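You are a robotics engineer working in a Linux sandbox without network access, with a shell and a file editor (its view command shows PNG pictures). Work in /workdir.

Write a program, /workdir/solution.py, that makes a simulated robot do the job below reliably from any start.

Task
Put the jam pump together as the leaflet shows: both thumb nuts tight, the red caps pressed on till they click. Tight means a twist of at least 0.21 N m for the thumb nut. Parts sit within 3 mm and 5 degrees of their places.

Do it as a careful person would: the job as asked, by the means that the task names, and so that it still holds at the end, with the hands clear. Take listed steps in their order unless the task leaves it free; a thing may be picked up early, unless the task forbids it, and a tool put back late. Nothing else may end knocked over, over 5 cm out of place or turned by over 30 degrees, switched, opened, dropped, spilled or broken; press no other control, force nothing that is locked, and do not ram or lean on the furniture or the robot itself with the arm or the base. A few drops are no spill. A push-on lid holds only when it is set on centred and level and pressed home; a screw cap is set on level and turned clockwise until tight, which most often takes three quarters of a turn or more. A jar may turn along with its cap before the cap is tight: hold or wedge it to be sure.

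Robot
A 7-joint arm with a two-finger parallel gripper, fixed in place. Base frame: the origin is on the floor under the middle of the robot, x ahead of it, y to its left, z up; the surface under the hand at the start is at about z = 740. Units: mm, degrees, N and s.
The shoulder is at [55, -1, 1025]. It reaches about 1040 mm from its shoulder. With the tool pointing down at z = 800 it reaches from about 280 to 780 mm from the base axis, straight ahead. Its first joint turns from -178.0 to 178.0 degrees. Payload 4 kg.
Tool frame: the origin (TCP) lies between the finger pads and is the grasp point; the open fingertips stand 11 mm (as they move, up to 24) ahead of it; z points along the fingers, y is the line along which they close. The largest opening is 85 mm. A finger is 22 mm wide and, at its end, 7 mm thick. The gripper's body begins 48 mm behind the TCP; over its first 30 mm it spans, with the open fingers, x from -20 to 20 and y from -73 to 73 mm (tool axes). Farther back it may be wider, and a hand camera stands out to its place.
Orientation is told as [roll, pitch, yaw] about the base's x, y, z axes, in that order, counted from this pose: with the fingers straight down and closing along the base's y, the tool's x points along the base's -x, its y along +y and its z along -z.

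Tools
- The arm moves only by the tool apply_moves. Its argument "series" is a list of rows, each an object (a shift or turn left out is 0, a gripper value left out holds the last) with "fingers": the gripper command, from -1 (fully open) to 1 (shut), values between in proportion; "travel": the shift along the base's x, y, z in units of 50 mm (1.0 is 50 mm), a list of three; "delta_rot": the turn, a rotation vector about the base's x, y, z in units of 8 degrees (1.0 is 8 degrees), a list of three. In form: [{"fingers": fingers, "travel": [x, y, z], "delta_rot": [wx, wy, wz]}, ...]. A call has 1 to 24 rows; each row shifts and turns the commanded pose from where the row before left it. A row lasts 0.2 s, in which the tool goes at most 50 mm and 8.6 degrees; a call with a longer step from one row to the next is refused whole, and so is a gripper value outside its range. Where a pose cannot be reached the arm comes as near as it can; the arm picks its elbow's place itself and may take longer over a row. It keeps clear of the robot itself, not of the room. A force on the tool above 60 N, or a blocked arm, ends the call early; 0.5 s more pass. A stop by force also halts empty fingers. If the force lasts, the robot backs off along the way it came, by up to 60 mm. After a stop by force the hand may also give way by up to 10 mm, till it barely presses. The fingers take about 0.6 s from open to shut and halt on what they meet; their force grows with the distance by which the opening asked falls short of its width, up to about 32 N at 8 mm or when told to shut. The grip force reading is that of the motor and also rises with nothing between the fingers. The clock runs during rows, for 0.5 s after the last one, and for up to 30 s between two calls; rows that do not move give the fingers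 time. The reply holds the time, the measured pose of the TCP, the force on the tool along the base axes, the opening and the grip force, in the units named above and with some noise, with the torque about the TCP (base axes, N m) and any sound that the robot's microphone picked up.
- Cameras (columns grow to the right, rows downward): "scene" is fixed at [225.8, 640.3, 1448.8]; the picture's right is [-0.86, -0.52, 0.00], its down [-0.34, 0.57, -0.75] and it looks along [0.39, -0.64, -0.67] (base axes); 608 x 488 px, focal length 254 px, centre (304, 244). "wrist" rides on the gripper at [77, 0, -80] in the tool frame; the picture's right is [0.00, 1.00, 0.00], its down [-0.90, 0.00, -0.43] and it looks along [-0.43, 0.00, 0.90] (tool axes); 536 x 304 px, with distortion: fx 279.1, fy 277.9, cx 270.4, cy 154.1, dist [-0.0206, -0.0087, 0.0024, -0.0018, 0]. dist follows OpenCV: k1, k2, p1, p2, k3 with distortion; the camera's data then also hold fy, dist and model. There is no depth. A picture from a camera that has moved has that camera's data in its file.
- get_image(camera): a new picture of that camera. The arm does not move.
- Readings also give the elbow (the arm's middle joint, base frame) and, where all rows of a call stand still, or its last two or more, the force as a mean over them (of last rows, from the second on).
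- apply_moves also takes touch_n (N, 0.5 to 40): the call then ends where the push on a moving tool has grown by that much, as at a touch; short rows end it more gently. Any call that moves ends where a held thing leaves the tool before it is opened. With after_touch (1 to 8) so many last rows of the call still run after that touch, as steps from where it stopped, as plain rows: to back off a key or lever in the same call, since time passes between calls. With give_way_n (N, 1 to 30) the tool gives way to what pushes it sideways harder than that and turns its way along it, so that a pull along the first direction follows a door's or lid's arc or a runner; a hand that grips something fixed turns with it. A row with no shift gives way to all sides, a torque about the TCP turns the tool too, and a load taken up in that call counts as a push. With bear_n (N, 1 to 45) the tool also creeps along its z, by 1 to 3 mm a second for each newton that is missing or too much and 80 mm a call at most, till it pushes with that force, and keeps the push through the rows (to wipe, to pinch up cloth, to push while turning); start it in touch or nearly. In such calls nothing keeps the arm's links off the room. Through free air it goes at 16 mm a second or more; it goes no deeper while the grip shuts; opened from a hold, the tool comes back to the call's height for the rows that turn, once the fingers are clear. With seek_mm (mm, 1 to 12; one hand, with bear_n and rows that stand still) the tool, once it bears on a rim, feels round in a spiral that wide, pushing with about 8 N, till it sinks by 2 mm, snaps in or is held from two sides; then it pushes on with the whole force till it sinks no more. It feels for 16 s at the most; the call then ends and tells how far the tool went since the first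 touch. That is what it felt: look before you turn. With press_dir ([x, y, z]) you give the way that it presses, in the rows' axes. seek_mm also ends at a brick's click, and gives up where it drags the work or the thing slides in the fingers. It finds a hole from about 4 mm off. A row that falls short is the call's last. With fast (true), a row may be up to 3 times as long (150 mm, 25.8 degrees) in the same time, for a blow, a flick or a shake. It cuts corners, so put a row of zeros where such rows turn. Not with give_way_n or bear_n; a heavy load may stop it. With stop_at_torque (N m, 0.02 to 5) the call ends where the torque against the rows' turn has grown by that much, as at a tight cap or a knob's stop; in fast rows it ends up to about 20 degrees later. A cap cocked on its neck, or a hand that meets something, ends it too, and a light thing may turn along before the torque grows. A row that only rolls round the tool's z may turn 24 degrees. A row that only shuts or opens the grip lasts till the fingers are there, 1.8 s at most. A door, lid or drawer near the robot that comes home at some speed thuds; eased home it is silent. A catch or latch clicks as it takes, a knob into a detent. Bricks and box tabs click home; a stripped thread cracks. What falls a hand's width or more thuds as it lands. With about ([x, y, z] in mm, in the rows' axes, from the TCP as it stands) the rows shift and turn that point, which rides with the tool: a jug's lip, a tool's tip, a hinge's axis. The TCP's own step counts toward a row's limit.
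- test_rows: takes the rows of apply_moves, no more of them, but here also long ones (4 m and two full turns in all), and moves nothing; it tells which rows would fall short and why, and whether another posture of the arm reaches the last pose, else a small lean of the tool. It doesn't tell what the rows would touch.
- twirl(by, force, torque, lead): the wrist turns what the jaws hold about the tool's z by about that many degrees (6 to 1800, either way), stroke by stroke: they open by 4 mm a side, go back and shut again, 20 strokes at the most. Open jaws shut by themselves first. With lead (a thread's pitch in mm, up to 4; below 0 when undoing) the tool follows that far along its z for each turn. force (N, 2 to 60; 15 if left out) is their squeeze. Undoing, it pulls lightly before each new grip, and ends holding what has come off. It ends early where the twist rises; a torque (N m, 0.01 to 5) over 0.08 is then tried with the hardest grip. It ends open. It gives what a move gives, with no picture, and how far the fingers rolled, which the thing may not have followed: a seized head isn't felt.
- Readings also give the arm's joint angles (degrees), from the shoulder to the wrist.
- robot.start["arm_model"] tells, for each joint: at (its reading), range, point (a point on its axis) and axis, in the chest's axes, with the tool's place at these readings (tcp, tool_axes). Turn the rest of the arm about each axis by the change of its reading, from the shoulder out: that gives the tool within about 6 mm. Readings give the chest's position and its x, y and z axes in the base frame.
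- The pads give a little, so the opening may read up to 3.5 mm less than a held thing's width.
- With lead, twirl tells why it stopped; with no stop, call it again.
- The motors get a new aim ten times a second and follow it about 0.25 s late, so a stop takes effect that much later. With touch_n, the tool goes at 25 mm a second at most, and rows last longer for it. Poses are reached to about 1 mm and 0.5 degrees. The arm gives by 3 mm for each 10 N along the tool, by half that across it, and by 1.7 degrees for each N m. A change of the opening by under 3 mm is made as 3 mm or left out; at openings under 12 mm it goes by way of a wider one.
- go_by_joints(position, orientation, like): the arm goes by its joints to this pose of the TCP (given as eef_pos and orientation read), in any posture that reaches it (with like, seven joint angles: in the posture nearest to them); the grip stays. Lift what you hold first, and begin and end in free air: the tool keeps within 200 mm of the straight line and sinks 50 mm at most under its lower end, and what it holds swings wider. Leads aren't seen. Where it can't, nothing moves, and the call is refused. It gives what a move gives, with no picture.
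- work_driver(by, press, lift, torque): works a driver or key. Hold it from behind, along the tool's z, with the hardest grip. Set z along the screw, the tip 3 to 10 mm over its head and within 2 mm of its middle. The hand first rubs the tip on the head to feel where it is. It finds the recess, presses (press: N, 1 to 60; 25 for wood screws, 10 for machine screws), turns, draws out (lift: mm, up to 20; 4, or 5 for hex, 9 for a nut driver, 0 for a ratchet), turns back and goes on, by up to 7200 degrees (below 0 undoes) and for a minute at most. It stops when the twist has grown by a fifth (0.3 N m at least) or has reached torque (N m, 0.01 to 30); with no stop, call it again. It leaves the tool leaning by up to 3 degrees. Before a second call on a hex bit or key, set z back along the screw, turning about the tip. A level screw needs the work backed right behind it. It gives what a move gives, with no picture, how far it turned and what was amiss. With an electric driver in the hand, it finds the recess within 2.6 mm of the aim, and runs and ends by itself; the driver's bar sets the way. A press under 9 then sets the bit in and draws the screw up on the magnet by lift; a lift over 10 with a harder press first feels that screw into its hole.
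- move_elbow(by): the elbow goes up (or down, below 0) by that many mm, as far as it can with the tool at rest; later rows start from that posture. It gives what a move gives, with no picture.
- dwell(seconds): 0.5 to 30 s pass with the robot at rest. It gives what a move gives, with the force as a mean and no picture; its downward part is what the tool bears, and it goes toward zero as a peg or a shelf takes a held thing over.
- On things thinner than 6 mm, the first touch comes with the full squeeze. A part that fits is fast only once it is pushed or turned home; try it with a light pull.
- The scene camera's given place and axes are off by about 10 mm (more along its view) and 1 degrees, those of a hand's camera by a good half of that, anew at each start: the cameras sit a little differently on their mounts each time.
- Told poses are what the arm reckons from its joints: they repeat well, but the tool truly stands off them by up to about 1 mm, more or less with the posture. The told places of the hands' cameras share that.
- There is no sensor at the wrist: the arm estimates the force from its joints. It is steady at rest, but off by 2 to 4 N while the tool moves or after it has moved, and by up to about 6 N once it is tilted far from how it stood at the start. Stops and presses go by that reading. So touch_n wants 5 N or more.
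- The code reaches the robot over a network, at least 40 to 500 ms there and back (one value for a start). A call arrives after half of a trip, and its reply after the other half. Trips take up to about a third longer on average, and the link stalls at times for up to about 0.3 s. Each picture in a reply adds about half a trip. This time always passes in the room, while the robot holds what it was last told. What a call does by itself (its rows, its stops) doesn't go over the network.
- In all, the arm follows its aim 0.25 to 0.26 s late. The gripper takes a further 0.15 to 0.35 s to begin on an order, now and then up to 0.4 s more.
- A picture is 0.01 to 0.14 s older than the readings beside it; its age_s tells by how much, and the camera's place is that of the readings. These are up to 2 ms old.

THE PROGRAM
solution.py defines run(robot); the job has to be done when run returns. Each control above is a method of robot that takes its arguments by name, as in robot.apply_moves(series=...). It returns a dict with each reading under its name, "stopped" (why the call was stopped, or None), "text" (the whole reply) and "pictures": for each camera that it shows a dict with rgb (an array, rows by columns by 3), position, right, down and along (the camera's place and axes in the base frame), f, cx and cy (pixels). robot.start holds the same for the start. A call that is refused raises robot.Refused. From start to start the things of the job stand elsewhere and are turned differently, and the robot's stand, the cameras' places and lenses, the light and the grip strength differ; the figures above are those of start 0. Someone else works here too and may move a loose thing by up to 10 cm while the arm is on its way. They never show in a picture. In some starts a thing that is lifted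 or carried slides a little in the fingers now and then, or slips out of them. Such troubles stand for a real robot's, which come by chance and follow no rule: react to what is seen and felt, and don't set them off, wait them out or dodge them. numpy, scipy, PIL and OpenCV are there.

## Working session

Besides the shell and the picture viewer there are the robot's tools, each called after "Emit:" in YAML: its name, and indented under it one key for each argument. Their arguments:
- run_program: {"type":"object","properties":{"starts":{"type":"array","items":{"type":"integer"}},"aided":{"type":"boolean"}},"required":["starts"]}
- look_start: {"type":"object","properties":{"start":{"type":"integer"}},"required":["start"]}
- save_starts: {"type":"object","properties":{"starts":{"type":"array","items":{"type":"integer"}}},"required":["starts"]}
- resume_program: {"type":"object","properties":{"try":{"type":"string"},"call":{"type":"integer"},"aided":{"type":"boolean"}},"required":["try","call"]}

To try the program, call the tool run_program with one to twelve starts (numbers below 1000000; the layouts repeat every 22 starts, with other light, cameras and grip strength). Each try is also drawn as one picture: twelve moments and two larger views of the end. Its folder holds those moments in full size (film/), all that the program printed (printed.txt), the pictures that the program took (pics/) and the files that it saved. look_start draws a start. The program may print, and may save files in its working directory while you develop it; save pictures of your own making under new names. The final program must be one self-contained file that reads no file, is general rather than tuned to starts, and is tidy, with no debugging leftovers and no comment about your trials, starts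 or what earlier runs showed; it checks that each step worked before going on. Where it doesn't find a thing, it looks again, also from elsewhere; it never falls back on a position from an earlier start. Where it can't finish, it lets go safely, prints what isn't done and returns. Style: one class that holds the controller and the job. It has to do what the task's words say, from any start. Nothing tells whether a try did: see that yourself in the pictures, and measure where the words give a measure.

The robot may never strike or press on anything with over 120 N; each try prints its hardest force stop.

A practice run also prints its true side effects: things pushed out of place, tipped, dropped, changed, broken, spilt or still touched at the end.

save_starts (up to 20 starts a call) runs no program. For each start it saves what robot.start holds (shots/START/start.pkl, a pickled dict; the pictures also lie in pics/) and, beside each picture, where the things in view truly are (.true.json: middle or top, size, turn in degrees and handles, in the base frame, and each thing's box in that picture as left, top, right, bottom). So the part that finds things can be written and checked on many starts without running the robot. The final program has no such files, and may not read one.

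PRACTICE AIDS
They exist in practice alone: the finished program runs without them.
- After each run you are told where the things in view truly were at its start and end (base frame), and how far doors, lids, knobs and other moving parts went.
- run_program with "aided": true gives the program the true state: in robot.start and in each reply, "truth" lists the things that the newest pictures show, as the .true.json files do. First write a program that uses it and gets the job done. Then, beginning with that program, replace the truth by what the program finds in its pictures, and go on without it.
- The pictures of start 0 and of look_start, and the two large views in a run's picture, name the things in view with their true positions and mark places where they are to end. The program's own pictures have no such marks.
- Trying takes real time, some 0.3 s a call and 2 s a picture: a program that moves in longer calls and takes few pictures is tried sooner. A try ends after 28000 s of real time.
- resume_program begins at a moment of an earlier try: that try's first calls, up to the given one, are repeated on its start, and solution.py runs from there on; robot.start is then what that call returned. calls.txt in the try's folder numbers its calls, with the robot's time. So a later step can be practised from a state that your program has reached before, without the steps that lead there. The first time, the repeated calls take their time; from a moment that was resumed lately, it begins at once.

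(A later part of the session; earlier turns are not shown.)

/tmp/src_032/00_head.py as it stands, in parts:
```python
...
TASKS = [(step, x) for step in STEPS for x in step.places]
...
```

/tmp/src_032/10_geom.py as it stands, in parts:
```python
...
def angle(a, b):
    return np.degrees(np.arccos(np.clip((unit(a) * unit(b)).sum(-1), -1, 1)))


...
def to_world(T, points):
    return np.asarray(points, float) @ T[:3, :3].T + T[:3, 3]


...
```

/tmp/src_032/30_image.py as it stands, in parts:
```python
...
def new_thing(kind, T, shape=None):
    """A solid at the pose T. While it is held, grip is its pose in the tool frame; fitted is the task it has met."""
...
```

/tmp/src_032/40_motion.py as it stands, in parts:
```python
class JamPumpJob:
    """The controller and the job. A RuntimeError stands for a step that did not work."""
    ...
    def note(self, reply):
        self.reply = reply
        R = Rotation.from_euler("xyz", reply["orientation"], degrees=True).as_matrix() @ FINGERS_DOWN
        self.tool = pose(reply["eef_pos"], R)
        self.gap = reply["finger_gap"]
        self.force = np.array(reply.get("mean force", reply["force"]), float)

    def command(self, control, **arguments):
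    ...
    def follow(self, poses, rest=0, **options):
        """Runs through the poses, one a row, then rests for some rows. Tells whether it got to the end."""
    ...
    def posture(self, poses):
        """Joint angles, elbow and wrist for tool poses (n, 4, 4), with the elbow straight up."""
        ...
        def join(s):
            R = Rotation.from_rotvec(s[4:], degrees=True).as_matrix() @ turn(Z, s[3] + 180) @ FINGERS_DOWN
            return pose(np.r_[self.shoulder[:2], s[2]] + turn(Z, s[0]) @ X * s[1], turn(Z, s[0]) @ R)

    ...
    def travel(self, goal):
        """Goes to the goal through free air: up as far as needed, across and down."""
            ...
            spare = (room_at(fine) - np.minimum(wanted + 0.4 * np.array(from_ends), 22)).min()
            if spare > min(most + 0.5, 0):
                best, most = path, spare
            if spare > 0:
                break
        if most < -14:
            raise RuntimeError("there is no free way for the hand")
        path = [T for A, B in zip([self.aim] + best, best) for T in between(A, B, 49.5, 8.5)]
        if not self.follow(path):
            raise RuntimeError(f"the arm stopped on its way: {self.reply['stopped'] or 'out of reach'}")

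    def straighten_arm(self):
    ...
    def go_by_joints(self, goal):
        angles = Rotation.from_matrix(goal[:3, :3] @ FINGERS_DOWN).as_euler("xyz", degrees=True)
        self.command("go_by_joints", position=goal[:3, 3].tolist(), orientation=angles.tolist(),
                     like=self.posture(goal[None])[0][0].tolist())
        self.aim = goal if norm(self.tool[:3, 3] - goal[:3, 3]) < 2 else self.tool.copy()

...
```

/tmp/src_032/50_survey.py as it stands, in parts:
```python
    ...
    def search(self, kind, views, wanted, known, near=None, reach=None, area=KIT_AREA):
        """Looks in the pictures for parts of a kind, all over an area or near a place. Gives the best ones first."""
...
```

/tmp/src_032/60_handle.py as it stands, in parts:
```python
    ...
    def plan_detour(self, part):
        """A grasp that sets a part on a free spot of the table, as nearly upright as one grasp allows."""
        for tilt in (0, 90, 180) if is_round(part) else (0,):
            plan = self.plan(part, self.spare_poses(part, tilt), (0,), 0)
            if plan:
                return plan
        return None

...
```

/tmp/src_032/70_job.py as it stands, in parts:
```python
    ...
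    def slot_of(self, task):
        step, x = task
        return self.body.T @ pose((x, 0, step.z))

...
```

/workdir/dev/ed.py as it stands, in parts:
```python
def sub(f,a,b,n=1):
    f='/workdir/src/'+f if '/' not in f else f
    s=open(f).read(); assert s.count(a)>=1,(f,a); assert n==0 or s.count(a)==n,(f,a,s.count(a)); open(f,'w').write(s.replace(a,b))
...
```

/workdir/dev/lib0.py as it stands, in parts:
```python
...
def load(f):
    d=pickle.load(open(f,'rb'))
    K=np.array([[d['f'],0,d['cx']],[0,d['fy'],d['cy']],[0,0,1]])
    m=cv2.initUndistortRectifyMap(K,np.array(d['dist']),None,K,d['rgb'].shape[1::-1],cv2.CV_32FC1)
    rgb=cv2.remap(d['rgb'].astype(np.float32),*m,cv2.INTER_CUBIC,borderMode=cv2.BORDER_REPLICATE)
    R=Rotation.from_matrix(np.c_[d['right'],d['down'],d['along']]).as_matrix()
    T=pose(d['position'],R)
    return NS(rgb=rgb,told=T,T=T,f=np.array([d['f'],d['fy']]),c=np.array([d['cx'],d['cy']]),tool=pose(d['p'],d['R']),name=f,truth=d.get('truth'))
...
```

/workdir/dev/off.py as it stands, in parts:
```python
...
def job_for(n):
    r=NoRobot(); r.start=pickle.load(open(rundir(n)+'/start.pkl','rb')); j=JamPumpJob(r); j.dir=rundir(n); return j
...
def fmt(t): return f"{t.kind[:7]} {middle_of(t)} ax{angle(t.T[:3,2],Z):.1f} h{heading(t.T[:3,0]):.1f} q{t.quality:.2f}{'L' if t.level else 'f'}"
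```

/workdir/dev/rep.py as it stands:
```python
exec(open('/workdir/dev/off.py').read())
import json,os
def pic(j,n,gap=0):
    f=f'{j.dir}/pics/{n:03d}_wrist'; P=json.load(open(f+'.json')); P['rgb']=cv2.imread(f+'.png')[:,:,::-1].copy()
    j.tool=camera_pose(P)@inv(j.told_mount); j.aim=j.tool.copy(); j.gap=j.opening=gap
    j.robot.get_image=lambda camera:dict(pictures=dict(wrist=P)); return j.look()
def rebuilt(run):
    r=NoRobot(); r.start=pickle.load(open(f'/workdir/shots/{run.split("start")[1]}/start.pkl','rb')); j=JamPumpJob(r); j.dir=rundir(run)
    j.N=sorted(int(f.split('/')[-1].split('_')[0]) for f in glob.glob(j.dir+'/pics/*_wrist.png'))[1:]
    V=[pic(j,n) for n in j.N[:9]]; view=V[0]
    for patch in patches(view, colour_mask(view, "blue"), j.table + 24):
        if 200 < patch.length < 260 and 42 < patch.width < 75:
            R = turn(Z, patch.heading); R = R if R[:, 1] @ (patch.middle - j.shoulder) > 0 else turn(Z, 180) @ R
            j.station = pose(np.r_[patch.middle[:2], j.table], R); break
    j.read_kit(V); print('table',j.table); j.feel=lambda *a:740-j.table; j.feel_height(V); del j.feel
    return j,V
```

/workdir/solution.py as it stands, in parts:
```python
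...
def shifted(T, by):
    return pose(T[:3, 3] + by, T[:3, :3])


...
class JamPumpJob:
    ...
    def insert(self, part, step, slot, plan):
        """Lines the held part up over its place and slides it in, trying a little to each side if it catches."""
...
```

Emit:
run_program:
  starts: [200,201,202,203,204,205,206,207,211,215,216,221]

```text
start 200: the program ran to its end; ended at 1207 s after 646 calls; force stops 0; side effects: none; picture: runs/033_start200/film.png
truly, at the start (base frame, mm): seat plate middle [680.0, 21.0, 759.0], turned -95.0 degrees; clamp plate middle [767.0, 13.0, 759.0], turned -95.0 degrees; yoke bar middle [552.0, -338.0, 751.0], turned -102.0 degrees; check valve middle [520.0, 32.0, 754.0], turned -83.0 degrees; cylinder middle [531.0, 376.0, 775.0], turned 38.0 degrees; piston middle [682.0, 308.0, 802.0], turned -89.0 degrees; check valve middle [420.0, 319.0, 754.0], turned 35.0 degrees; cylinder middle [413.0, 243.0, 775.0], turned 96.0 degrees; piston middle [683.0, 248.0, 802.0], turned -89.0 degrees; check valve middle [765.0, 184.0, 754.0], turned 67.0 degrees; cylinder middle [390.0, 138.0, 775.0], turned -18.0 degrees; piston middle [684.0, 188.0, 802.0], turned -89.0 degrees; rod cap middle [642.0, -324.0, 754.0], turned -15.0 degrees; rod cap middle [658.0, -143.0, 748.0], turned 68.0 degrees; thumb nut middle [766.0, -166.0, 750.0], turned -19.0 degrees; thumb nut middle [444.0, -229.0, 750.0], turned 177.0 degrees
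truly, at the end (base frame, mm): seat plate middle [574.0, 0.0, 791.0], turned -90.0 degrees; clamp plate middle [575.0, 0.0, 861.0], turned -90.0 degrees; yoke bar middle [575.0, 0.0, 896.0], turned -90.0 degrees; cylinder middle [574.0, -50.0, 821.0], turned -36.0 degrees; cylinder middle [573.0, 1.0, 821.0], turned -155.0 degrees; cylinder middle [575.0, 50.0, 821.0], turned -33.0 degrees; rod cap middle [574.0, 1.0, 911.0], turned 16.0 degrees; rod cap middle [575.0, 51.0, 911.0], turned 83.0 degrees; rod cap middle [574.0, -50.0, 911.0], turned -72.0 degrees; thumb nut middle [575.0, -98.0, 876.0], turned -45.0 degrees; thumb nut middle [575.0, 98.0, 876.0], turned -162.0 degrees; plate rest middle [724.0, 17.0, 747.0], turned -95.0 degrees; parts board middle [604.0, -251.0, 743.0], turned -91.0 degrees; leaflet middle [924.0, 0.0, 873.0], turned -90.0 degrees; peg board middle [617.0, 246.0, 752.0], turned -89.0 degrees
While trying to fit a cylinder: the part slipped out of the fingers.
The jam pump is together, the nuts are tight and the caps have clicked.

start 201: the program ran to its end; ended at 1158 s after 630 calls; force stops 0; side effects: none; picture: runs/033_start201/film.png
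truly, at the start (base frame, mm): seat plate middle [438.0, -515.0, 759.0], turned -134.0 degrees; clamp plate middle [502.0, -575.0, 759.0], turned -134.0 degrees; yoke bar middle [-8.0, -611.0, 746.0], turned 127.0 degrees; check valve middle [622.0, -152.0, 754.0], turned 124.0 degrees; cylinder middle [678.0, -415.0, 775.0], turned -75.0 degrees; piston middle [665.0, -298.0, 802.0], turned -135.0 degrees; check valve middle [278.0, -451.0, 751.0], turned 114.0 degrees; cylinder middle [382.0, -302.0, 758.0], turned -126.0 degrees; piston middle [623.0, -340.0, 802.0], turned -135.0 degrees; cylinder middle [540.0, -289.0, 781.0], turned 62.0 degrees; piston middle [580.0, -383.0, 802.0], turned -135.0 degrees; rod cap middle [420.0, -253.0, 748.0], turned -150.0 degrees; rod cap middle [326.0, -773.0, 748.0], turned -91.0 degrees; rod cap middle [86.0, -371.0, 748.0], turned 42.0 degrees; thumb nut middle [162.0, -614.0, 756.0], turned 135.0 degrees; thumb nut middle [290.0, -621.0, 756.0], turned 177.0 degrees
truly, at the end (base frame, mm): seat plate middle [372.0, -442.0, 791.0], turned -135.0 degrees; clamp plate middle [371.0, -443.0, 861.0], turned -135.0 degrees; yoke bar middle [372.0, -443.0, 896.0], turned -135.0 degrees; cylinder middle [336.0, -478.0, 821.0], turned -60.0 degrees; cylinder middle [408.0, -407.0, 821.0], turned 148.0 degrees; cylinder middle [371.0, -442.0, 821.0], turned 46.0 degrees; rod cap middle [407.0, -407.0, 911.0], turned -166.0 degrees; rod cap middle [336.0, -478.0, 912.0], turned -76.0 degrees; rod cap middle [372.0, -443.0, 912.0], turned 72.0 degrees; thumb nut middle [302.0, -511.0, 876.0], turned 130.0 degrees; thumb nut middle [440.0, -373.0, 876.0], turned -175.0 degrees; plate rest middle [470.0, -545.0, 747.0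], turned -134.0 degrees; parts board middle [249.0, -655.0, 743.0], turned -127.0 degrees; leaflet middle [618.0, -689.0, 873.0], turned -135.0 degrees; peg board middle [576.0, -294.0, 752.0], turned -135.0 degrees
The jam pump is together, the nuts are tight and the caps have clicked.

start 202: the program ran to its end; ended at 1391 s after 733 calls; force stops 0; side effects: none; picture: runs/033_start202/film.png
truly, at the start (base frame, mm): seat plate middle [619.0, 69.0, 759.0], turned -88.0 degrees; clamp plate middle [707.0, 72.0, 759.0], turned -88.0 degrees; yoke bar middle [711.0, -268.0, 750.0], turned 0.0 degrees; check valve middle [699.0, 306.0, 754.0], turned -4.0 degrees; cylinder middle [702.0, 230.0, 775.0], turned 151.0 degrees; piston middle [631.0, 360.0, 802.0], turned -90.0 degrees; check valve middle [351.0, 339.0, 754.0], turned -102.0 degrees; cylinder middle [542.0, 191.0, 778.0], turned -115.0 degrees; piston middle [631.0, 300.0, 802.0], turned -90.0 degrees; check valve middle [788.0, 327.0, 754.0], turned 110.0 degrees; cylinder middle [304.0, 220.0, 775.0], turned -69.0 degrees; piston middle [631.0, 240.0, 802.0], turned -90.0 degrees; rod cap middle [550.0, -135.0, 754.0], turned -10.0 degrees; rod cap middle [313.0, -55.0, 748.0], turned 158.0 degrees; rod cap middle [600.0, -92.0, 748.0], turned 128.0 degrees; thumb nut middle [411.0, 109.0, 750.0], turned 150.0 degrees
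truly, at the end (base frame, mm): seat plate middle [525.0, 50.0, 791.0], turned -90.0 degrees; clamp plate middle [526.0, 49.0, 861.0], turned -90.0 degrees; yoke bar middle [527.0, 50.0, 896.0], turned 89.0 degrees; cylinder middle [525.0, 50.0, 821.0], turned -165.0 degrees; cylinder middle [525.0, 1.0, 821.0], turned -53.0 degrees; cylinder middle [526.0, 100.0, 821.0], turned -85.0 degrees; rod cap middle [525.0, 0.0, 911.0], turned 5.0 degrees; rod cap middle [526.0, 100.0, 911.0], turned -172.0 degrees; rod cap middle [526.0, 50.0, 912.0], turned 143.0 degrees; thumb nut middle [525.0, 148.0, 876.0], turned 122.0 degrees; thumb nut middle [525.0, -48.0, 876.0], turned -40.0 degrees; plate rest middle [663.0, 71.0, 747.0], turned -88.0 degrees; parts board middle [591.0, -207.0, 743.0], turned -96.0 degrees; leaflet middle [874.0, 50.0, 873.0], turned -90.0 degrees; peg board middle [565.0, 300.0, 752.0], turned -90.0 degrees
The jam pump is together, the nuts are tight and the caps have clicked.

start 203: the program ran to its end; ended at 1256 s after 695 calls; force stops 0; side effects: none; picture: runs/033_start203/film.png
truly, at the start (base frame, mm): seat plate middle [668.0, -76.0, 759.0], turned -90.0 degrees; clamp plate middle [756.0, -75.0, 759.0], turned -90.0 degrees; yoke bar middle [486.0, -448.0, 749.0], turned -133.0 degrees; check valve middle [449.0, 86.0, 754.0], turned 161.0 degrees; cylinder middle [411.0, -41.0, 775.0], turned -68.0 degrees; piston middle [681.0, 210.0, 802.0], turned -90.0 degrees; check valve middle [767.0, 87.0, 754.0], turned 123.0 degrees; cylinder middle [403.0, 266.0, 775.0], turned 94.0 degrees; piston middle [681.0, 150.0, 802.0], turned -90.0 degrees; check valve middle [753.0, 245.0, 754.0], turned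 116.0 degrees; cylinder middle [481.0, -15.0, 775.0], turned 176.0 degrees; piston middle [681.0, 90.0, 802.0], turned -90.0 degrees; rod cap middle [628.0, -459.0, 748.0], turned 63.0 degrees; rod cap middle [740.0, -275.0, 748.0], turned 111.0 degrees; rod cap middle [473.0, -92.0, 748.0], turned -65.0 degrees; thumb nut middle [417.0, -191.0, 750.0], turned -10.0 degrees
truly, at the end (base frame, mm): seat plate middle [575.0, -100.0, 791.0], turned -90.0 degrees; clamp plate middle [575.0, -101.0, 861.0], turned -90.0 degrees; yoke bar middle [576.0, -101.0, 896.0], turned -91.0 degrees; cylinder middle [575.0, -100.0, 821.0], turned -62.0 degrees; cylinder middle [574.0, -150.0, 821.0], turned 48.0 degrees; cylinder middle [575.0, -51.0, 821.0], turned 178.0 degrees; rod cap middle [574.0, -150.0, 911.0], turned 81.0 degrees; rod cap middle [575.0, -100.0, 911.0], turned 126.0 degrees; rod cap middle [576.0, -51.0, 911.0], turned -50.0 degrees; thumb nut middle [575.0, -198.0, 876.0], turned -30.0 degrees; thumb nut middle [575.0, -2.0, 876.0], turned -22.0 degrees; plate rest middle [712.0, -76.0, 747.0], turned -90.0 degrees; parts board middle [594.0, -331.0, 743.0], turned -95.0 degrees; leaflet middle [915.0, -76.0, 873.0], turned -91.0 degrees; peg board middle [615.0, 150.0, 752.0], turned -90.0 degrees
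The jam pump is together, the nuts are tight and the caps have clicked.

start 204: the program ran to its end; ended at 1268 s after 653 calls; force stops 0; side effects: none; picture: runs/033_start204/film.png
truly, at the start (base frame, mm): seat plate middle [557.0, -387.0, 759.0], turned -136.0 degrees; clamp plate middle [619.0, -450.0, 759.0], turned -136.0 degrees; yoke bar middle [193.0, -587.0, 746.0], turned -37.0 degrees; check valve middle [576.0, -1.0, 754.0], turned -84.0 degrees; cylinder middle [885.0, -118.0, 775.0], turned 16.0 degrees; piston middle [807.0, -156.0, 802.0], turned -135.0 degrees; check valve middle [538.0, -49.0, 754.0], turned 60.0 degrees; cylinder middle [659.0, 74.0, 775.0], turned -144.0 degrees; piston middle [764.0, -199.0, 802.0], turned -135.0 degrees; check valve middle [323.0, -230.0, 754.0], turned 113.0 degrees; cylinder middle [749.0, 17.0, 775.0], turned 106.0 degrees; piston middle [722.0, -241.0, 802.0], turned -135.0 degrees; rod cap middle [361.0, -338.0, 748.0], turned 145.0 degrees; rod cap middle [266.0, -383.0, 748.0], turned -157.0 degrees; thumb nut middle [336.0, -528.0, 756.0], turned 177.0 degrees; thumb nut middle [212.0, -247.0, 750.0], turned 19.0 degrees
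truly, at the end (base frame, mm): seat plate middle [514.0, -300.0, 791.0], turned -135.0 degrees; clamp plate middle [513.0, -301.0, 861.0], turned -135.0 degrees; yoke bar middle [514.0, -300.0, 896.0], turned 45.0 degrees; cylinder middle [479.0, -336.0, 821.0], turned -73.0 degrees; cylinder middle [549.0, -265.0, 821.0], turned 172.0 degrees; cylinder middle [514.0, -300.0, 821.0], turned 31.0 degrees; rod cap middle [549.0, -265.0, 911.0], turned 161.0 degrees; rod cap middle [478.0, -336.0, 911.0], turned -33.0 degrees; rod cap middle [514.0, -300.0, 911.0], turned -127.0 degrees; thumb nut middle [443.0, -370.0, 876.0], turned 159.0 degrees; thumb nut middle [582.0, -231.0, 876.0], turned 29.0 degrees; plate rest middle [588.0, -419.0, 747.0], turned -136.0 degrees; parts board middle [369.0, -504.0, 743.0], turned -132.0 degrees; leaflet middle [759.0, -547.0, 873.0], turned -135.0 degrees; peg board middle [718.0, -152.0, 752.0], turned -135.0 degrees
The jam pump is together, the nuts are tight and the caps have clicked.

start 205: the program ran to its end; ended at 1484 s after 688 calls; force stops 0; side effects: none; picture: runs/033_start205/film.png
truly, at the start (base frame, mm): seat plate middle [560.0, -396.0, 759.0], turned -131.0 degrees; clamp plate middle [626.0, -454.0, 759.0], turned -131.0 degrees; yoke bar middle [163.0, -378.0, 746.0], turned -125.0 degrees; check valve middle [401.0, -306.0, 754.0], turned 83.0 degrees; cylinder middle [723.0, -33.0, 775.0], turned -5.0 degrees; piston middle [771.0, -192.0, 802.0], turned -135.0 degrees; check valve middle [810.0, -267.0, 754.0], turned 14.0 degrees; cylinder middle [549.0, -32.0, 775.0], turned 0.0 degrees; piston middle [729.0, -234.0, 802.0], turned -135.0 degrees; check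 valve middle [702.0, -196.0, 760.0], turned -32.0 degrees; cylinder middle [455.0, -176.0, 775.0], turned -143.0 degrees; piston middle [687.0, -276.0, 802.0], turned -135.0 degrees; rod cap middle [408.0, -620.0, 754.0], turned -11.0 degrees; rod cap middle [388.0, -371.0, 754.0], turned 15.0 degrees; rod cap middle [471.0, -644.0, 748.0], turned -99.0 degrees; thumb nut middle [155.0, -565.0, 750.0], turned -33.0 degrees
truly, at the end (base frame, mm): seat plate middle [478.0, -335.0, 791.0], turned -135.0 degrees; clamp plate middle [477.0, -336.0, 861.0], turned -135.0 degrees; yoke bar middle [478.0, -335.0, 896.0], turned -135.0 degrees; cylinder middle [442.0, -371.0, 821.0], turned -48.0 degrees; cylinder middle [477.0, -335.0, 821.0], turned -45.0 degrees; cylinder middle [514.0, -300.0, 821.0], turned -158.0 degrees; rod cap middle [513.0, -300.0, 912.0], turned 18.0 degrees; rod cap middle [442.0, -371.0, 911.0], turned 18.0 degrees; rod cap middle [478.0, -335.0, 911.0], turned -84.0 degrees; thumb nut middle [408.0, -405.0, 876.0], turned -37.0 degrees; thumb nut middle [547.0, -267.0, 876.0], turned 116.0 degrees; plate rest middle [593.0, -425.0, 747.0], turned -131.0 degrees; parts board middle [353.0, -537.0, 743.0], turned -122.0 degrees; leaflet middle [724.0, -582.0, 873.0], turned -135.0 degrees; peg board middle [682.0, -187.0, 752.0], turned -135.0 degrees
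While trying to fit a check valve: the fingers did not close on the part.
The jam pump is together, the nuts are tight and the caps have clicked.

start 206: the program ran to its end; ended at 1231 s after 697 calls; force stops 0; side effects: none; picture: runs/033_start206/film.png
truly, at the start (base frame, mm): seat plate middle [618.0, -351.0, 759.0], turned -90.0 degrees; clamp plate middle [706.0, -352.0, 759.0], turned -90.0 degrees; yoke bar middle [679.0, -589.0, 751.0], turned -26.0 degrees; check valve middle [720.0, -198.0, 754.0], turned 36.0 degrees; cylinder middle [366.0, -78.0, 775.0], turned -45.0 degrees; piston middle [631.0, -40.0, 802.0], turned -90.0 degrees; check valve middle [722.0, -55.0, 754.0], turned 46.0 degrees; cylinder middle [375.0, -362.0, 775.0], turned -115.0 degrees; piston middle [631.0, -100.0, 802.0], turned -90.0 degrees; check valve middle [552.0, -218.0, 760.0], turned 130.0 degrees; cylinder middle [358.0, -274.0, 775.0], turned 164.0 degrees; piston middle [631.0, -160.0, 802.0], turned -90.0 degrees; rod cap middle [433.0, -292.0, 748.0], turned -96.0 degrees; rod cap middle [396.0, -456.0, 748.0], turned -19.0 degrees; rod cap middle [332.0, -478.0, 748.0], turned -28.0 degrees; thumb nut middle [336.0, -562.0, 750.0], turned -58.0 degrees
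truly, at the end (base frame, mm): seat plate middle [525.0, -350.0, 791.0], turned -90.0 degrees; clamp plate middle [526.0, -350.0, 861.0], turned -90.0 degrees; yoke bar middle [526.0, -351.0, 896.0], turned -90.0 degrees; rod cap middle [526.0, -300.0, 911.0], turned -97.0 degrees; rod cap middle [525.0, -350.0, 911.0], turned -4.0 degrees; rod cap middle [526.0, -400.0, 911.0], turned -13.0 degrees; thumb nut middle [525.0, -252.0, 876.0], turned -41.0 degrees; thumb nut middle [525.0, -448.0, 876.0], turned 150.0 degrees; plate rest middle [662.0, -352.0, 747.0], turned -90.0 degrees; parts board middle [567.0, -597.0, 743.0], turned -89.0 degrees; leaflet middle [864.0, -378.0, 873.0], turned -88.0 degrees; peg board middle [565.0, -100.0, 752.0], turned -90.0 degrees
While trying to fit a rod cap: the part is no longer where it was.
The jam pump is together, the nuts are tight and the caps have clicked.

start 207: the program ran to its end; ended at 1105 s after 618 calls; force stops 0; side effects: none; picture: runs/033_start207/film.png
truly, at the start (base frame, mm): seat plate middle [631.0, 132.0, 759.0], turned -94.0 degrees; clamp plate middle [719.0, 125.0, 759.0], turned -94.0 degrees; yoke bar middle [705.0, -70.0, 750.0], turned 140.0 degrees; check valve middle [383.0, 265.0, 754.0], turned -134.0 degrees; cylinder middle [719.0, 311.0, 775.0], turned -70.0 degrees; piston middle [617.0, 452.0, 802.0], turned -93.0 degrees; check valve middle [436.0, 127.0, 754.0], turned 110.0 degrees; cylinder middle [729.0, 463.0, 775.0], turned 96.0 degrees; piston middle [614.0, 392.0, 802.0], turned -93.0 degrees; check valve middle [480.0, 398.0, 763.0], turned -70.0 degrees; cylinder middle [391.0, 324.0, 775.0], turned -59.0 degrees; piston middle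 [611.0, 332.0, 802.0], turned -93.0 degrees; rod cap middle [609.0, -98.0, 754.0], turned -21.0 degrees; rod cap middle [393.0, 163.0, 748.0], turned -78.0 degrees; rod cap middle [510.0, -1.0, 748.0], turned -130.0 degrees; thumb nut middle [390.0, -53.0, 750.0], turned 72.0 degrees
truly, at the end (base frame, mm): seat plate middle [525.0, 150.0, 791.0], turned -90.0 degrees; clamp plate middle [525.0, 151.0, 861.0], turned -90.0 degrees; yoke bar middle [525.0, 151.0, 896.0], turned 90.0 degrees; cylinder middle [525.0, 150.0, 821.0], turned -85.0 degrees; cylinder middle [526.0, 101.0, 821.0], turned 141.0 degrees; cylinder middle [526.0, 201.0, 821.0], turned -74.0 degrees; rod cap middle [525.0, 101.0, 911.0], turned -6.0 degrees; rod cap middle [525.0, 201.0, 911.0], turned -77.0 degrees; rod cap middle [525.0, 150.0, 911.0], turned -85.0 degrees; thumb nut middle [525.0, 52.0, 876.0], turned 52.0 degrees; thumb nut middle [525.0, 248.0, 876.0], turned 7.0 degrees; plate rest middle [675.0, 129.0, 747.0], turned -94.0 degrees; parts board middle [565.0, -100.0, 743.0], turned -90.0 degrees; leaflet middle [874.0, 150.0, 873.0], turned -90.0 degrees; peg board middle [548.0, 395.0, 752.0], turned -93.0 degrees
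The jam pump is together, the nuts are tight and the caps have clicked.

start 211: the program ran to its end; ended at 1249 s after 645 calls; force stops 0; side effects: none; picture: runs/033_start211/film.png
truly, at the start (base frame, mm): seat plate middle [626.0, 150.0, 759.0], turned -90.0 degrees; clamp plate middle [714.0, 150.0, 759.0], turned -90.0 degrees; yoke bar middle [751.0, -160.0, 749.0], turned -20.0 degrees; check valve middle [516.0, 533.0, 754.0], turned 82.0 degrees; cylinder middle [412.0, 468.0, 781.0], turned 126.0 degrees; piston middle [549.0, 469.0, 802.0], turned -89.0 degrees; check valve middle [699.0, 346.0, 754.0], turned 27.0 degrees; cylinder middle [348.0, 115.0, 775.0], turned 165.0 degrees; piston middle [550.0, 409.0, 802.0], turned -89.0 degrees; check valve middle [571.0, 259.0, 754.0], turned -25.0 degrees; cylinder middle [422.0, 205.0, 775.0], turned -16.0 degrees; piston middle [551.0, 349.0, 802.0], turned -89.0 degrees; rod cap middle [674.0, -37.0, 754.0], turned 137.0 degrees; rod cap middle [394.0, -105.0, 748.0], turned 104.0 degrees; rod cap middle [543.0, -227.0, 748.0], turned 167.0 degrees; thumb nut middle [410.0, 60.0, 750.0], turned -157.0 degrees
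truly, at the end (base frame, mm): seat plate middle [525.0, 150.0, 791.0], turned -90.0 degrees; clamp plate middle [525.0, 149.0, 861.0], turned -90.0 degrees; yoke bar middle [525.0, 150.0, 896.0], turned 89.0 degrees; cylinder middle [525.0, 100.0, 821.0], turned 141.0 degrees; cylinder middle [525.0, 201.0, 821.0], turned 165.0 degrees; cylinder middle [525.0, 150.0, 821.0], turned -16.0 degrees; piston middle [525.0, 200.0, 854.0], turned -102.0 degrees; rod cap middle [525.0, 150.0, 912.0], turned 152.0 degrees; rod cap middle [525.0, 200.0, 911.0], turned 148.0 degrees; rod cap middle [525.0, 99.0, 911.0], turned -147.0 degrees; thumb nut middle [525.0, 248.0, 876.0], turned -168.0 degrees; thumb nut middle [525.0, 52.0, 876.0], turned 180.0 degrees; plate rest middle [670.0, 150.0, 747.0], turned -90.0 degrees; parts board middle [607.0, -102.0, 743.0], turned -95.0 degrees; leaflet middle [863.0, 191.0, 873.0], turned -89.0 degrees
The jam pump is together, the nuts are tight and the caps have clicked.

start 215: the program ran to its end; ended at 1222 s after 662 calls; force stops 0; side effects: none; picture: runs/033_start215/film.png
truly, at the start (base frame, mm): seat plate middle [690.0, -115.0, 759.0], turned -92.0 degrees; clamp plate middle [770.0, -108.0, 759.0], turned -86.0 degrees; yoke bar middle [612.0, -414.0, 751.0], turned -88.0 degrees; check valve middle [669.0, 277.0, 754.0], turned 24.0 degrees; cylinder middle [481.0, 132.0, 775.0], turned -127.0 degrees; piston middle [681.0, 210.0, 802.0], turned -90.0 degrees; check valve middle [542.0, 286.0, 754.0], turned -103.0 degrees; cylinder middle [650.0, 15.0, 757.0], turned -2.0 degrees; piston middle [681.0, 150.0, 802.0], turned -90.0 degrees; check valve middle [845.0, 203.0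, 754.0], turned 44.0 degrees; cylinder middle [407.0, 10.0, 775.0], turned 136.0 degrees; piston middle [681.0, 90.0, 802.0], turned -90.0 degrees; rod cap middle [468.0, -117.0, 748.0], turned 130.0 degrees; rod cap middle [484.0, -205.0, 748.0], turned -163.0 degrees; rod cap middle [788.0, -393.0, 748.0], turned -42.0 degrees; thumb nut middle [683.0, -265.0, 750.0], turned 118.0 degrees
truly, at the end (base frame, mm): seat plate middle [576.0, -100.0, 791.0], turned -90.0 degrees; clamp plate middle [575.0, -100.0, 861.0], turned -90.0 degrees; yoke bar middle [577.0, -100.0, 896.0], turned -90.0 degrees; cylinder middle [576.0, -150.0, 821.0], turned -111.0 degrees; cylinder middle [576.0, -100.0, 821.0], turned -150.0 degrees; cylinder middle [575.0, -49.0, 821.0], turned 135.0 degrees; rod cap middle [576.0, -49.0, 911.0], turned 145.0 degrees; rod cap middle [576.0, -100.0, 911.0], turned -148.0 degrees; rod cap middle [576.0, -150.0, 911.0], turned -27.0 degrees; thumb nut middle [575.0, -198.0, 876.0], turned 96.0 degrees; thumb nut middle [575.0, -2.0, 876.0], turned -165.0 degrees; plate rest middle [726.0, -111.0, 747.0], turned -86.0 degrees; parts board middle [508.0, -336.0, 743.0], turned -85.0 degrees; leaflet middle [924.0, -100.0, 873.0], turned -90.0 degrees; peg board middle [615.0, 150.0, 752.0], turned -90.0 degrees
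The jam pump is together, the nuts are tight and the caps have clicked.

start 216: the program ran to its end; ended at 1123 s after 633 calls; force stops 0; side effects: wj rod cap0 is still touched; wj piston1 is still touched; wj rod cap1 is still touched; picture: runs/033_start216/film.png
truly, at the start (base frame, mm): seat plate middle [626.0, 0.0, 759.0], turned -90.0 degrees; clamp plate middle [714.0, 0.0, 759.0], turned -90.0 degrees; yoke bar middle [686.0, -204.0, 752.0], turned 137.0 degrees; check valve middle [526.0, 398.0, 754.0], turned -119.0 degrees; cylinder middle [589.0, 171.0, 764.0], turned -17.0 degrees; piston middle [631.0, 310.0, 802.0], turned -90.0 degrees; check valve middle [578.0, 374.0, 754.0], turned -107.0 degrees; cylinder middle [387.0, 268.0, 775.0], turned 141.0 degrees; piston middle [631.0, 250.0, 802.0], turned -90.0 degrees; check valve middle [714.0, 315.0, 754.0], turned -13.0 degrees; cylinder middle [426.0, 123.0, 757.0], turned 86.0 degrees; piston middle [633.0, 191.0, 802.0], turned -87.0 degrees; rod cap middle [463.0, -314.0, 748.0], turned 158.0 degrees; rod cap middle [375.0, -51.0, 748.0], turned 43.0 degrees; rod cap middle [616.0, -391.0, 748.0], turned -175.0 degrees; thumb nut middle [493.0, -201.0, 753.0], turned 31.0 degrees
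truly, at the end (base frame, mm): seat plate middle [525.0, 1.0, 791.0], turned -90.0 degrees; clamp plate middle [525.0, 0.0, 861.0], turned -90.0 degrees; rod cap middle [397.0, -351.0, 805.0], turned -50.0 degrees; thumb nut middle [525.0, 98.0, 876.0], turned 132.0 degrees; parts board middle [597.0, -269.0, 743.0], turned -80.0 degrees; plate rest middle [670.0, 0.0, 747.0], turned -90.0 degrees
ne.
While trying to fit a rod cap: the arm stopped on its way: stopped in row 2: the arm was blocked (forearm on something outside); the commanded pose is now the measured one.
While trying to fit a rod cap: the arm stopped on its way: stopped in row 2: the arm was blocked (forearm on something outside); the commanded pose is now the measured one.
While trying to fit a rod cap: the arm stopped on its way: stopped in row 2: the arm was blocked (forearm on something outside); the commanded pose is now the measured one.
While trying to fit a rod cap: the arm stopped on its way: stopped in row 2: the arm was blocked (forearm on something outside); the commanded pose is now the measured one.
While trying to fit a rod cap: the arm stopped on its way: stopped in row 2: the arm was blocked (forearm on something outside); the commanded pose is now the measured one.
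While trying to fit a rod cap: the arm stopped on its way: stopped in row 2: the arm was blocked (forearm on something outside); the commanded pose is now the measured one.
While trying to fit a rod cap: the arm stopped on its way: stopped in row 2: the arm was blocked (forearm on something outside); the commanded pose is now the measured one.
While trying to fit a rod cap: the arm stopped on its way: stopped in row 2: the arm was blocked (forearm on something outside); the commanded pose is now the measured one.
While trying to fit a rod cap: the arm stopped on its way: stopped in row 2: the arm was blocked (forearm on something outside); the commanded pose is now the measured one.
While trying to fit a rod cap: the arm stopped on its way: stopped in row 2: the arm was blocked (forearm on something outside); the commanded pose is now the measured one.
While trying to fit a rod cap: the arm stopped on its way: stopped in row 2: the arm was blocked (forearm on something outside); the commanded pose is now the measured one.
While trying to fit a rod cap: the arm stopped on its way: stopped in row 3: the arm was blocked (forearm on something outside); the commanded pose is now the measured one.
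While trying to fit a rod cap: the arm stopped on its way: stopped in row 3: the arm was blocked (forearm on something outside); the commanded pose is now the measured one.
Stopped: it was not possible to fit a rod cap. Not fitted: rod cap, rod cap.
The hand could not withdraw: the arm stopped on its way: stopped in row 2: the arm was blocked (forearm on something outside); the commanded pose is now the measured one

start 221: the program ran to its end; ended at 1254 s after 694 calls; force stops 0; side effects: none; picture: runs/033_start221/film.png
truly, at the start (base frame, mm): seat plate middle [676.0, -200.0, 759.0], turned -90.0 degrees; clamp plate middle [764.0, -200.0, 759.0], turned -90.0 degrees; yoke bar middle [799.0, -476.0, 750.0], turned 37.0 degrees; check valve middle [750.0, 94.0, 754.0], turned -101.0 degrees; cylinder middle [454.0, -171.0, 775.0], turned -155.0 degrees; piston middle [662.0, 135.0, 802.0], turned -84.0 degrees; check valve middle [451.0, -46.0, 754.0], turned -102.0 degrees; cylinder middle [758.0, -11.0, 775.0], turned -110.0 degrees; piston middle [668.0, 75.0, 802.0], turned -84.0 degrees; check valve middle [485.0, -232.0, 754.0], turned 147.0 degrees; cylinder middle [811.0, 72.0, 775.0], turned 76.0 degrees; piston middle [674.0, 16.0, 802.0], turned -84.0 degrees; rod cap middle [438.0, -501.0, 748.0], turned 43.0 degrees; rod cap middle [687.0, -338.0, 748.0], turned 0.0 degrees; thumb nut middle [394.0, -357.0, 750.0], turned -18.0 degrees; thumb nut middle [413.0, -422.0, 750.0], turned -29.0 degrees
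truly, at the end (base frame, mm): seat plate middle [575.0, -200.0, 791.0], turned -90.0 degrees; clamp plate middle [575.0, -200.0, 861.0], turned -90.0 degrees; yoke bar middle [575.0, -200.0, 896.0], turned -90.0 degrees; cylinder middle [575.0, -150.0, 821.0], turned -154.0 degrees; cylinder middle [574.0, -200.0, 821.0], turned -95.0 degrees; cylinder middle [575.0, -250.0, 821.0], turned -13.0 degrees; rod cap middle [575.0, -201.0, 911.0], turned 74.0 degrees; rod cap middle [575.0, -250.0, 911.0], turned -119.0 degrees; rod cap middle [575.0, -150.0, 911.0], turned 16.0 degrees; thumb nut middle [575.0, -102.0, 876.0], turned -23.0 degrees; thumb nut middle [575.0, -298.0, 876.0], turned -42.0 degrees; plate rest middle [720.0, -200.0, 747.0], turned -90.0 degrees; parts board middle [663.0, -445.0, 743.0], turned -91.0 degrees; leaflet middle [924.0, -200.0, 873.0], turned -90.0 degrees
The jam pump is together, the nuts are tight and the caps have clicked.
```

```bash
cd /workdir; head -4 runs/033_start216/printed.txt; tail -32 runs/033_start216/calls.txt | tr '\n' ';'; ls runs/033_start216/pics | tail -8; ls runs/033_start216/film
```

```text
While trying to fit a rod cap: the fingers did not close on the part.
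While trying to fit a rod cap: the arm stopped on its way: stopped in row 9: the arm was blocked (forearm on something outside); the commanded pose is now the measured one.
While trying to fit a rod cap: the arm stopped on its way: stopped in row 2: the arm was blocked (forearm on something outside); the commanded pose is now the measured one.
While trying to fit a rod cap: the arm stopped on its way: stopped in row 2: the arm was blocked (forearm on something outside); the commanded pose is now the measured one.
602 1075.6 s apply_moves;603 1075.7 s get_image;604 1078.0 s apply_moves;605 1078.0 s get_image;606 1080.5 s apply_moves;607 1080.6 s get_image;608 1085.4 s apply_moves;609 1085.5 s get_image;610 1089.9 s apply_moves;611 1090.0 s get_image;612 1092.3 s apply_moves;613 1093.0 s apply_moves;614 1094.4 s apply_moves;615 1094.4 s get_image;616 1096.1 s apply_moves;617 1101.6 s apply_moves;618 1103.9 s apply_moves;619 1104.9 s apply_moves;620 1105.8 s apply_moves;621 1106.7 s apply_moves;622 1107.7 s apply_moves;623 1108.7 s apply_moves;624 1109.6 s apply_moves;625 1110.5 s apply_moves;626 1111.5 s apply_moves;627 1113.3 s apply_moves;628 1114.8 s apply_moves;629 1116.5 s apply_moves;630 1118.3 s apply_moves;631 1120.2 s apply_moves;632 1122.0 s apply_moves;633 1122.9 s apply_moves;655_wrist.json
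655_wrist.png
657_wrist.json
657_wrist.png
659_wrist.json
659_wrist.png
663_wrist.json
663_wrist.png
00_0s.png
01_27s.png
02_118s.png
03_154s.png
04_200s.png
05_254s.png
06_367s.png
07_454s.png
08_570s.png
09_707s.png
10_972s.png
11_1123s.png
```

View /workdir/runs/033_start216/film.png

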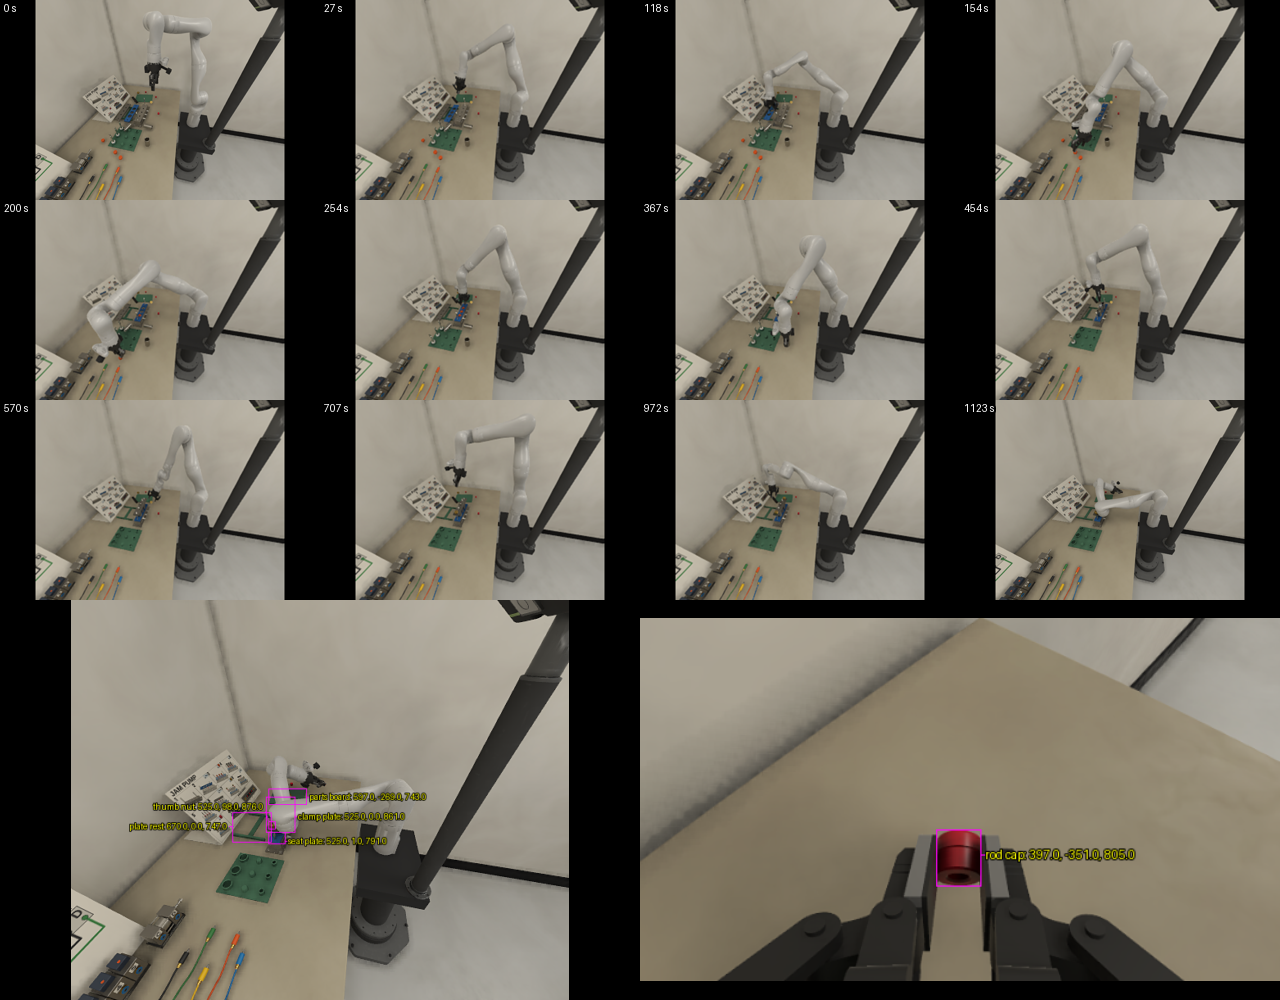

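Emit:
save_starts:
  starts: [216]

```text
shots/216: start.pkl, pics/000_scene.true.json, pics/000_wrist.true.json
```

```bash
cd /workdir; grep -l move_elbow runs/*/calls.txt | head; cat dev/build.sh; cat > /tmp/t18.py <<'EOF'
exec(open('/workdir/dev/rep.py').read())
j,V=rebuilt('033_start216')
j.things=[t for t in j.things if t.kind!='seat plate']
for task in TASKS[:15]:
    t=new_thing(task[0].kind,j.slot_of(task)); t.fitted=task; j.things.append(t)
P=[]
for n in j.N[-14:]:
    pic(j,n); P.append(j.tool.copy()); print(n,j.tool[:3,3],round(angle(j.tool[:3,2],-Z)),j.posture(j.tool[None])[0][0])
W=[pic(j,n,30) for n in j.N[-4:-2]]
c=j.search('rod cap',W,1,j.things,to_world(P[-1],Z*15),22)[0]; print(fmt(c)); j.things.append(c); c.tries=1
pl=j.plan_detour(c); print(pl.grasp[:3,3],j.posture(pl.grasp[None])[0]); g=pl.goal@inv(pl.grip); print(g[:3,3],angle(g[:3,2],-Z),j.posture(g[None]))
pickle.dump((P,g),open('/tmp/p216.pkl','wb'))
EOF
python3 /tmp/t18.py & cat > /tmp/t19.py <<'EOF'
exec(open('/workdir/dev/rep.py').read())
R=[]
for r in sorted(os.path.basename(r) for r in glob.glob('/workdir/runs/02[56]_start*')):
    j=job_for(r)
    for f in sorted(glob.glob(j.dir+'/p[0-9]*.pkl')):
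        j.note(pickle.load(open(f,'rb'))['reply']); q,e,w=j.posture(j.tool[None]); E=np.array(j.reply['elbow'])
        R.append((round(E[2]),round(e[0,2]-E[2]),round(norm(e[0]-E)),round(angle(j.tool[:3,2],-Z)),r[9:],f[-7:-4],q[0].round().astype(int).tolist(),np.round(j.reply['joint angles']).astype(int).tolist()))
a=np.array([x[:3] for x in R]); print(len(a),np.percentile(a,(0.1,1,5,50,95,99,99.9),axis=0).T)
for x in sorted(R)[:12]: print(x)
print()
for x in sorted(R,key=lambda x:-x[1])[:12]: print(x)
EOF
timeout 40 python3 /tmp/t19.py; wait
```

```text
#!/bin/bash
cd /workdir
if [ -z "$1" ]; then cat src/*.py > solution.py; else cat src/*.py dev/harness.py dev/$1.py > solution.py; fi
python3 -m py_compile solution.py && wc -l solution.py
3406 [[1075.4  1118.   1167.   1362.   1439.   1445.   1446.  ]
 [  -1.     -1.      0.      2.     36.     82.    134.19]
 [   0.      1.      3.     32.    132.    205.    273.19]]
(1053, 75, 152, 70, '126', '051', [-17, 76, 0, 50, -43, 111, 144], [-34, 87, -58, 49, 2, 101, 118])
(1062, 13, 52, 70, '130', '027', [-5, 83, 0, 34, 51, 113, -132], [3, 84, 32, 34, 24, 107, -123])
(1062, 80, 185, 80, '136', '071', [-37, 74, 0, 71, -53, 102, 152], [-59, 86, -50, 70, -14, 82, 125])
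(1075, 18, 78, 80, '143', '044', [-11, 81, 0, 52, 58, 107, -140], [0, 83, 30, 53, 34, 96, -129])
(1076, -1, 10, 37, '131', '040', [43, 83, 0, 14, 38, 83, -109], [46, 83, 21, 15, 17, 81, -106])
(1076, 91, 182, 70, '126', '050', [-15, 70, 0, 60, -44, 106, 146], [-36, 84, -59, 59, 0, 94, 115])
(1082, 119, 234, 60, '150', '126', [-15, 65, 0, 80, 49, 81, -150], [15, 81, 63, 81, -9, 65, -106])
(1084, 31, 83, 52, '127', '048', [-23, 78, 0, 37, -41, 98, 111], [-33, 82, -42, 36, -4, 92, 97])
(1085, 37, 99, 52, '127', '049', [-21, 77, 0, 44, -42, 92, 113], [-33, 82, -42, 43, -4, 85, 98])
(1086, 89, 203, 80, '136', '070', [-34, 69, 0, 78, -56, 99, 153], [-59, 82, -51, 77, -16, 76, 124])
(1087, 116, 231, 60, '128', '128', [-16, 65, 0, 79, 49, 81, -150], [14, 81, 62, 81, -8, 66, -106])
(1088, 5, 22, 25, '125', '111', [-81, 81, 0, 16, -25, 77, 75], [-83, 82, -18, 16, -6, 77, 72])

(1156, 151, 278, 30, '131', '027', [21, 48, 0, 91, -32, 59, 135], [-13, 73, -72, 89, 42, 63, 75])
(1140, 151, 279, 30, '131', '028', [23, 51, 0, 93, -35, 53, 137], [-11, 75, -69, 92, 44, 57, 73])
(1230, 140, 279, 10, '123', '016', [10, 35, 0, 98, -14, 46, 90], [-28, 62, -77, 96, 57, 66, 31])
(1245, 135, 274, 10, '123', '015', [11, 32, 0, 96, -13, 51, 87], [-28, 59, -79, 94, 54, 69, 32])
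(1251, 133, 272, 10, '123', '014', [11, 31, 0, 94, -12, 53, 86], [-28, 58, -80, 93, 53, 71, 33])
(1172, 130, 243, 10, '123', '011', [9, 49, 0, 77, -12, 54, 89], [-21, 70, -73, 75, 59, 72, 43])
(1154, 130, 242, 10, '123', '012', [9, 52, 0, 78, -13, 49, 90], [-20, 73, -70, 76, 61, 68, 42])
(1262, 129, 268, 10, '123', '013', [11, 30, 0, 93, -12, 56, 85], [-28, 57, -81, 91, 51, 73, 34])
(1082, 119, 234, 60, '150', '126', [-15, 65, 0, 80, 49, 81, -150], [15, 81, 63, 81, -9, 65, -106])
(1095, 117, 224, 48, '150', '049', [-8, 64, 0, 73, -46, 73, 97], [-34, 81, -63, 72, 19, 63, 54])
(1087, 116, 231, 60, '128', '128', [-16, 65, 0, 79, 49, 81, -150], [14, 81, 62, 81, -8, 66, -106])
(1110, 112, 214, 48, '150', '048', [-11, 62, 0, 71, -44, 78, 95], [-36, 79, -63, 69, 17, 68, 56])
table 740.834826942785
616 [526.38  50.71 971.78] 0 [  5.94  25.26   0.    87.97  -0.44  66.69 -95.38]
618 [451.33  63.41 956.67] 33 [ 32.51  10.98   0.   123.7   47.66  43.19 -49.89]
632 [ 433.58 -301.84  808.89] 22 [-35.8   32.85  -0.   120.97  45.47   6.86  25.59]
634 [ 448.92 -286.71  811.37] 22 [-39.38  32.65  -0.   120.87 -45.45   6.51 -25.33]
636 [ 432.1  -322.45  803.07] 30 [-58.41  40.31  -0.   110.35 -57.53  34.45 -56.56]
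644 [ 451.5  -285.99  811.08] 22 [-39.11  32.85  -0.   120.06 -39.12   7.33 -32.06]
646 [ 435.95 -301.43  807.83] 22 [-35.52  33.1   -0.   121.04  50.27   6.51  20.5 ]
648 [ 473.57 -248.25  978.18] 18 [-24.6   17.64  -0.   101.38  13.66  47.22  19.39]
650 [ 355.86 -233.2   959.03] 30 [-40.71  -0.5   -0.   134.42 -10.48  16.61  20.03]
653 [ 400.81 -338.29  976.83] 22 [-55.24  17.15  -0.   104.25 -23.19  45.47   6.36]
655 [ 431.26 -202.67  812.41] 19 [-31.35  28.47  -0.   128.99 -47.15   5.04 -31.04]
657 [ 414.45 -221.31  811.98] 19 [-29.45  28.2   -0.   129.73  47.65   4.65  31.1 ]
659 [ 445.5  -190.05  803.58] 30 [ -4.99  37.78  -0.   117.92  57.82  36.45  43.51]
663 [ 445.31 -209.83  768.8 ] 30 [ -7.93  42.85  -0.   118.07  66.51  32.98  36.22]
rod cap [ 445.96 -225.46  748.05] ax180.0 h-180.0 q0.61L
[ 445.96 -210.27  768.22] [[ -8.17  42.87  -0.   117.93  66.25  32.73  37.03]]
[ 411.8  -334.26  764.15] 60.00000000000001 (array([[ -15.18,   68.19,   -0.  ,   78.34,   49.08,   80.04, -151.24]]), array([[ 437.27, -102.28, 1181.32]]), array([[ 604.59, -147.67,  919.05]]))
```

```bash
cd /workdir; cat > /tmp/e.py <<'EOF'
import sys; sys.path.insert(0,'/workdir/dev')
from ed import *
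sub('40_motion.py','''        if not self.follow(path):
            raise RuntimeError(f"the arm stopped on its way: {self.reply['stopped'] or 'out of reach'}")
''','''        leg = 8 if angle(goal[:3, 2], -Z) > 45 else 24
        for first in range(0, len(path), leg):
            self.keep_elbow_up()
            if not self.follow(path[first:first + leg]):
                raise RuntimeError(f"the arm stopped on its way: {self.reply['stopped'] or 'out of reach'}")

    def keep_elbow_up(self):
        """Raises the elbow where the arm has let it sink toward the work, as it does when the hand tilts far."""
        height = self.reply["elbow"][2]
        sunk = self.posture(self.tool[None])[1][0, 2] - height
        if sunk > 50 and height < self.table + 420:
            self.command("move_elbow", by=float(sunk - 10))
''')
EOF
python3 /tmp/e.py; python3 - <<'EOF'
import pickle,glob
P,g=pickle.load(open('/tmp/p216.pkl','rb'))
s=''.join(open(f).read() for f in sorted(glob.glob('/workdir/src/*.py')))
s+=f'''

def run(robot):
    j=JamPumpJob(robot); P=[np.array(p) for p in {[p.tolist() for p in P[1:]]}]; g=shifted(np.array({g.tolist()}),Z*25)
    j.things=[]; f=j.follow; c=j.command
    def cmd(control,**k):
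        r=c(control,**k); q,e,w=j.posture(j.tool[None])
        print(control[:5],round(k.get('by',len(k.get('series',[])))),round(r['t'],1),np.round(r['joint angles']).astype(int).tolist(),round(r['elbow'][2]),round(e[0,2]),round(norm(j.tool[:3,3]-j.aim[:3,3]),1),r['stopped'] or '')
        if control=='move_elbow': open('elbow.txt','a').write(r['text']+'\\n')
        return r
    j.command=cmd
    for guard in (False,True):
        j.keep_elbow_up=(lambda:JamPumpJob.keep_elbow_up(j)) if guard else (lambda:None)
        j.go_by_joints(P[0]); j.opening=18
        try:
            for T in P[1:-1]+[shifted(P[-1],Z*25),g,shifted(g,Z*1),P[0]]: j.travel(T)
        except RuntimeError as e: print(e)
'''
open('/workdir/solution.py','w').write(s)
EOF
```

```text
(no output)
```

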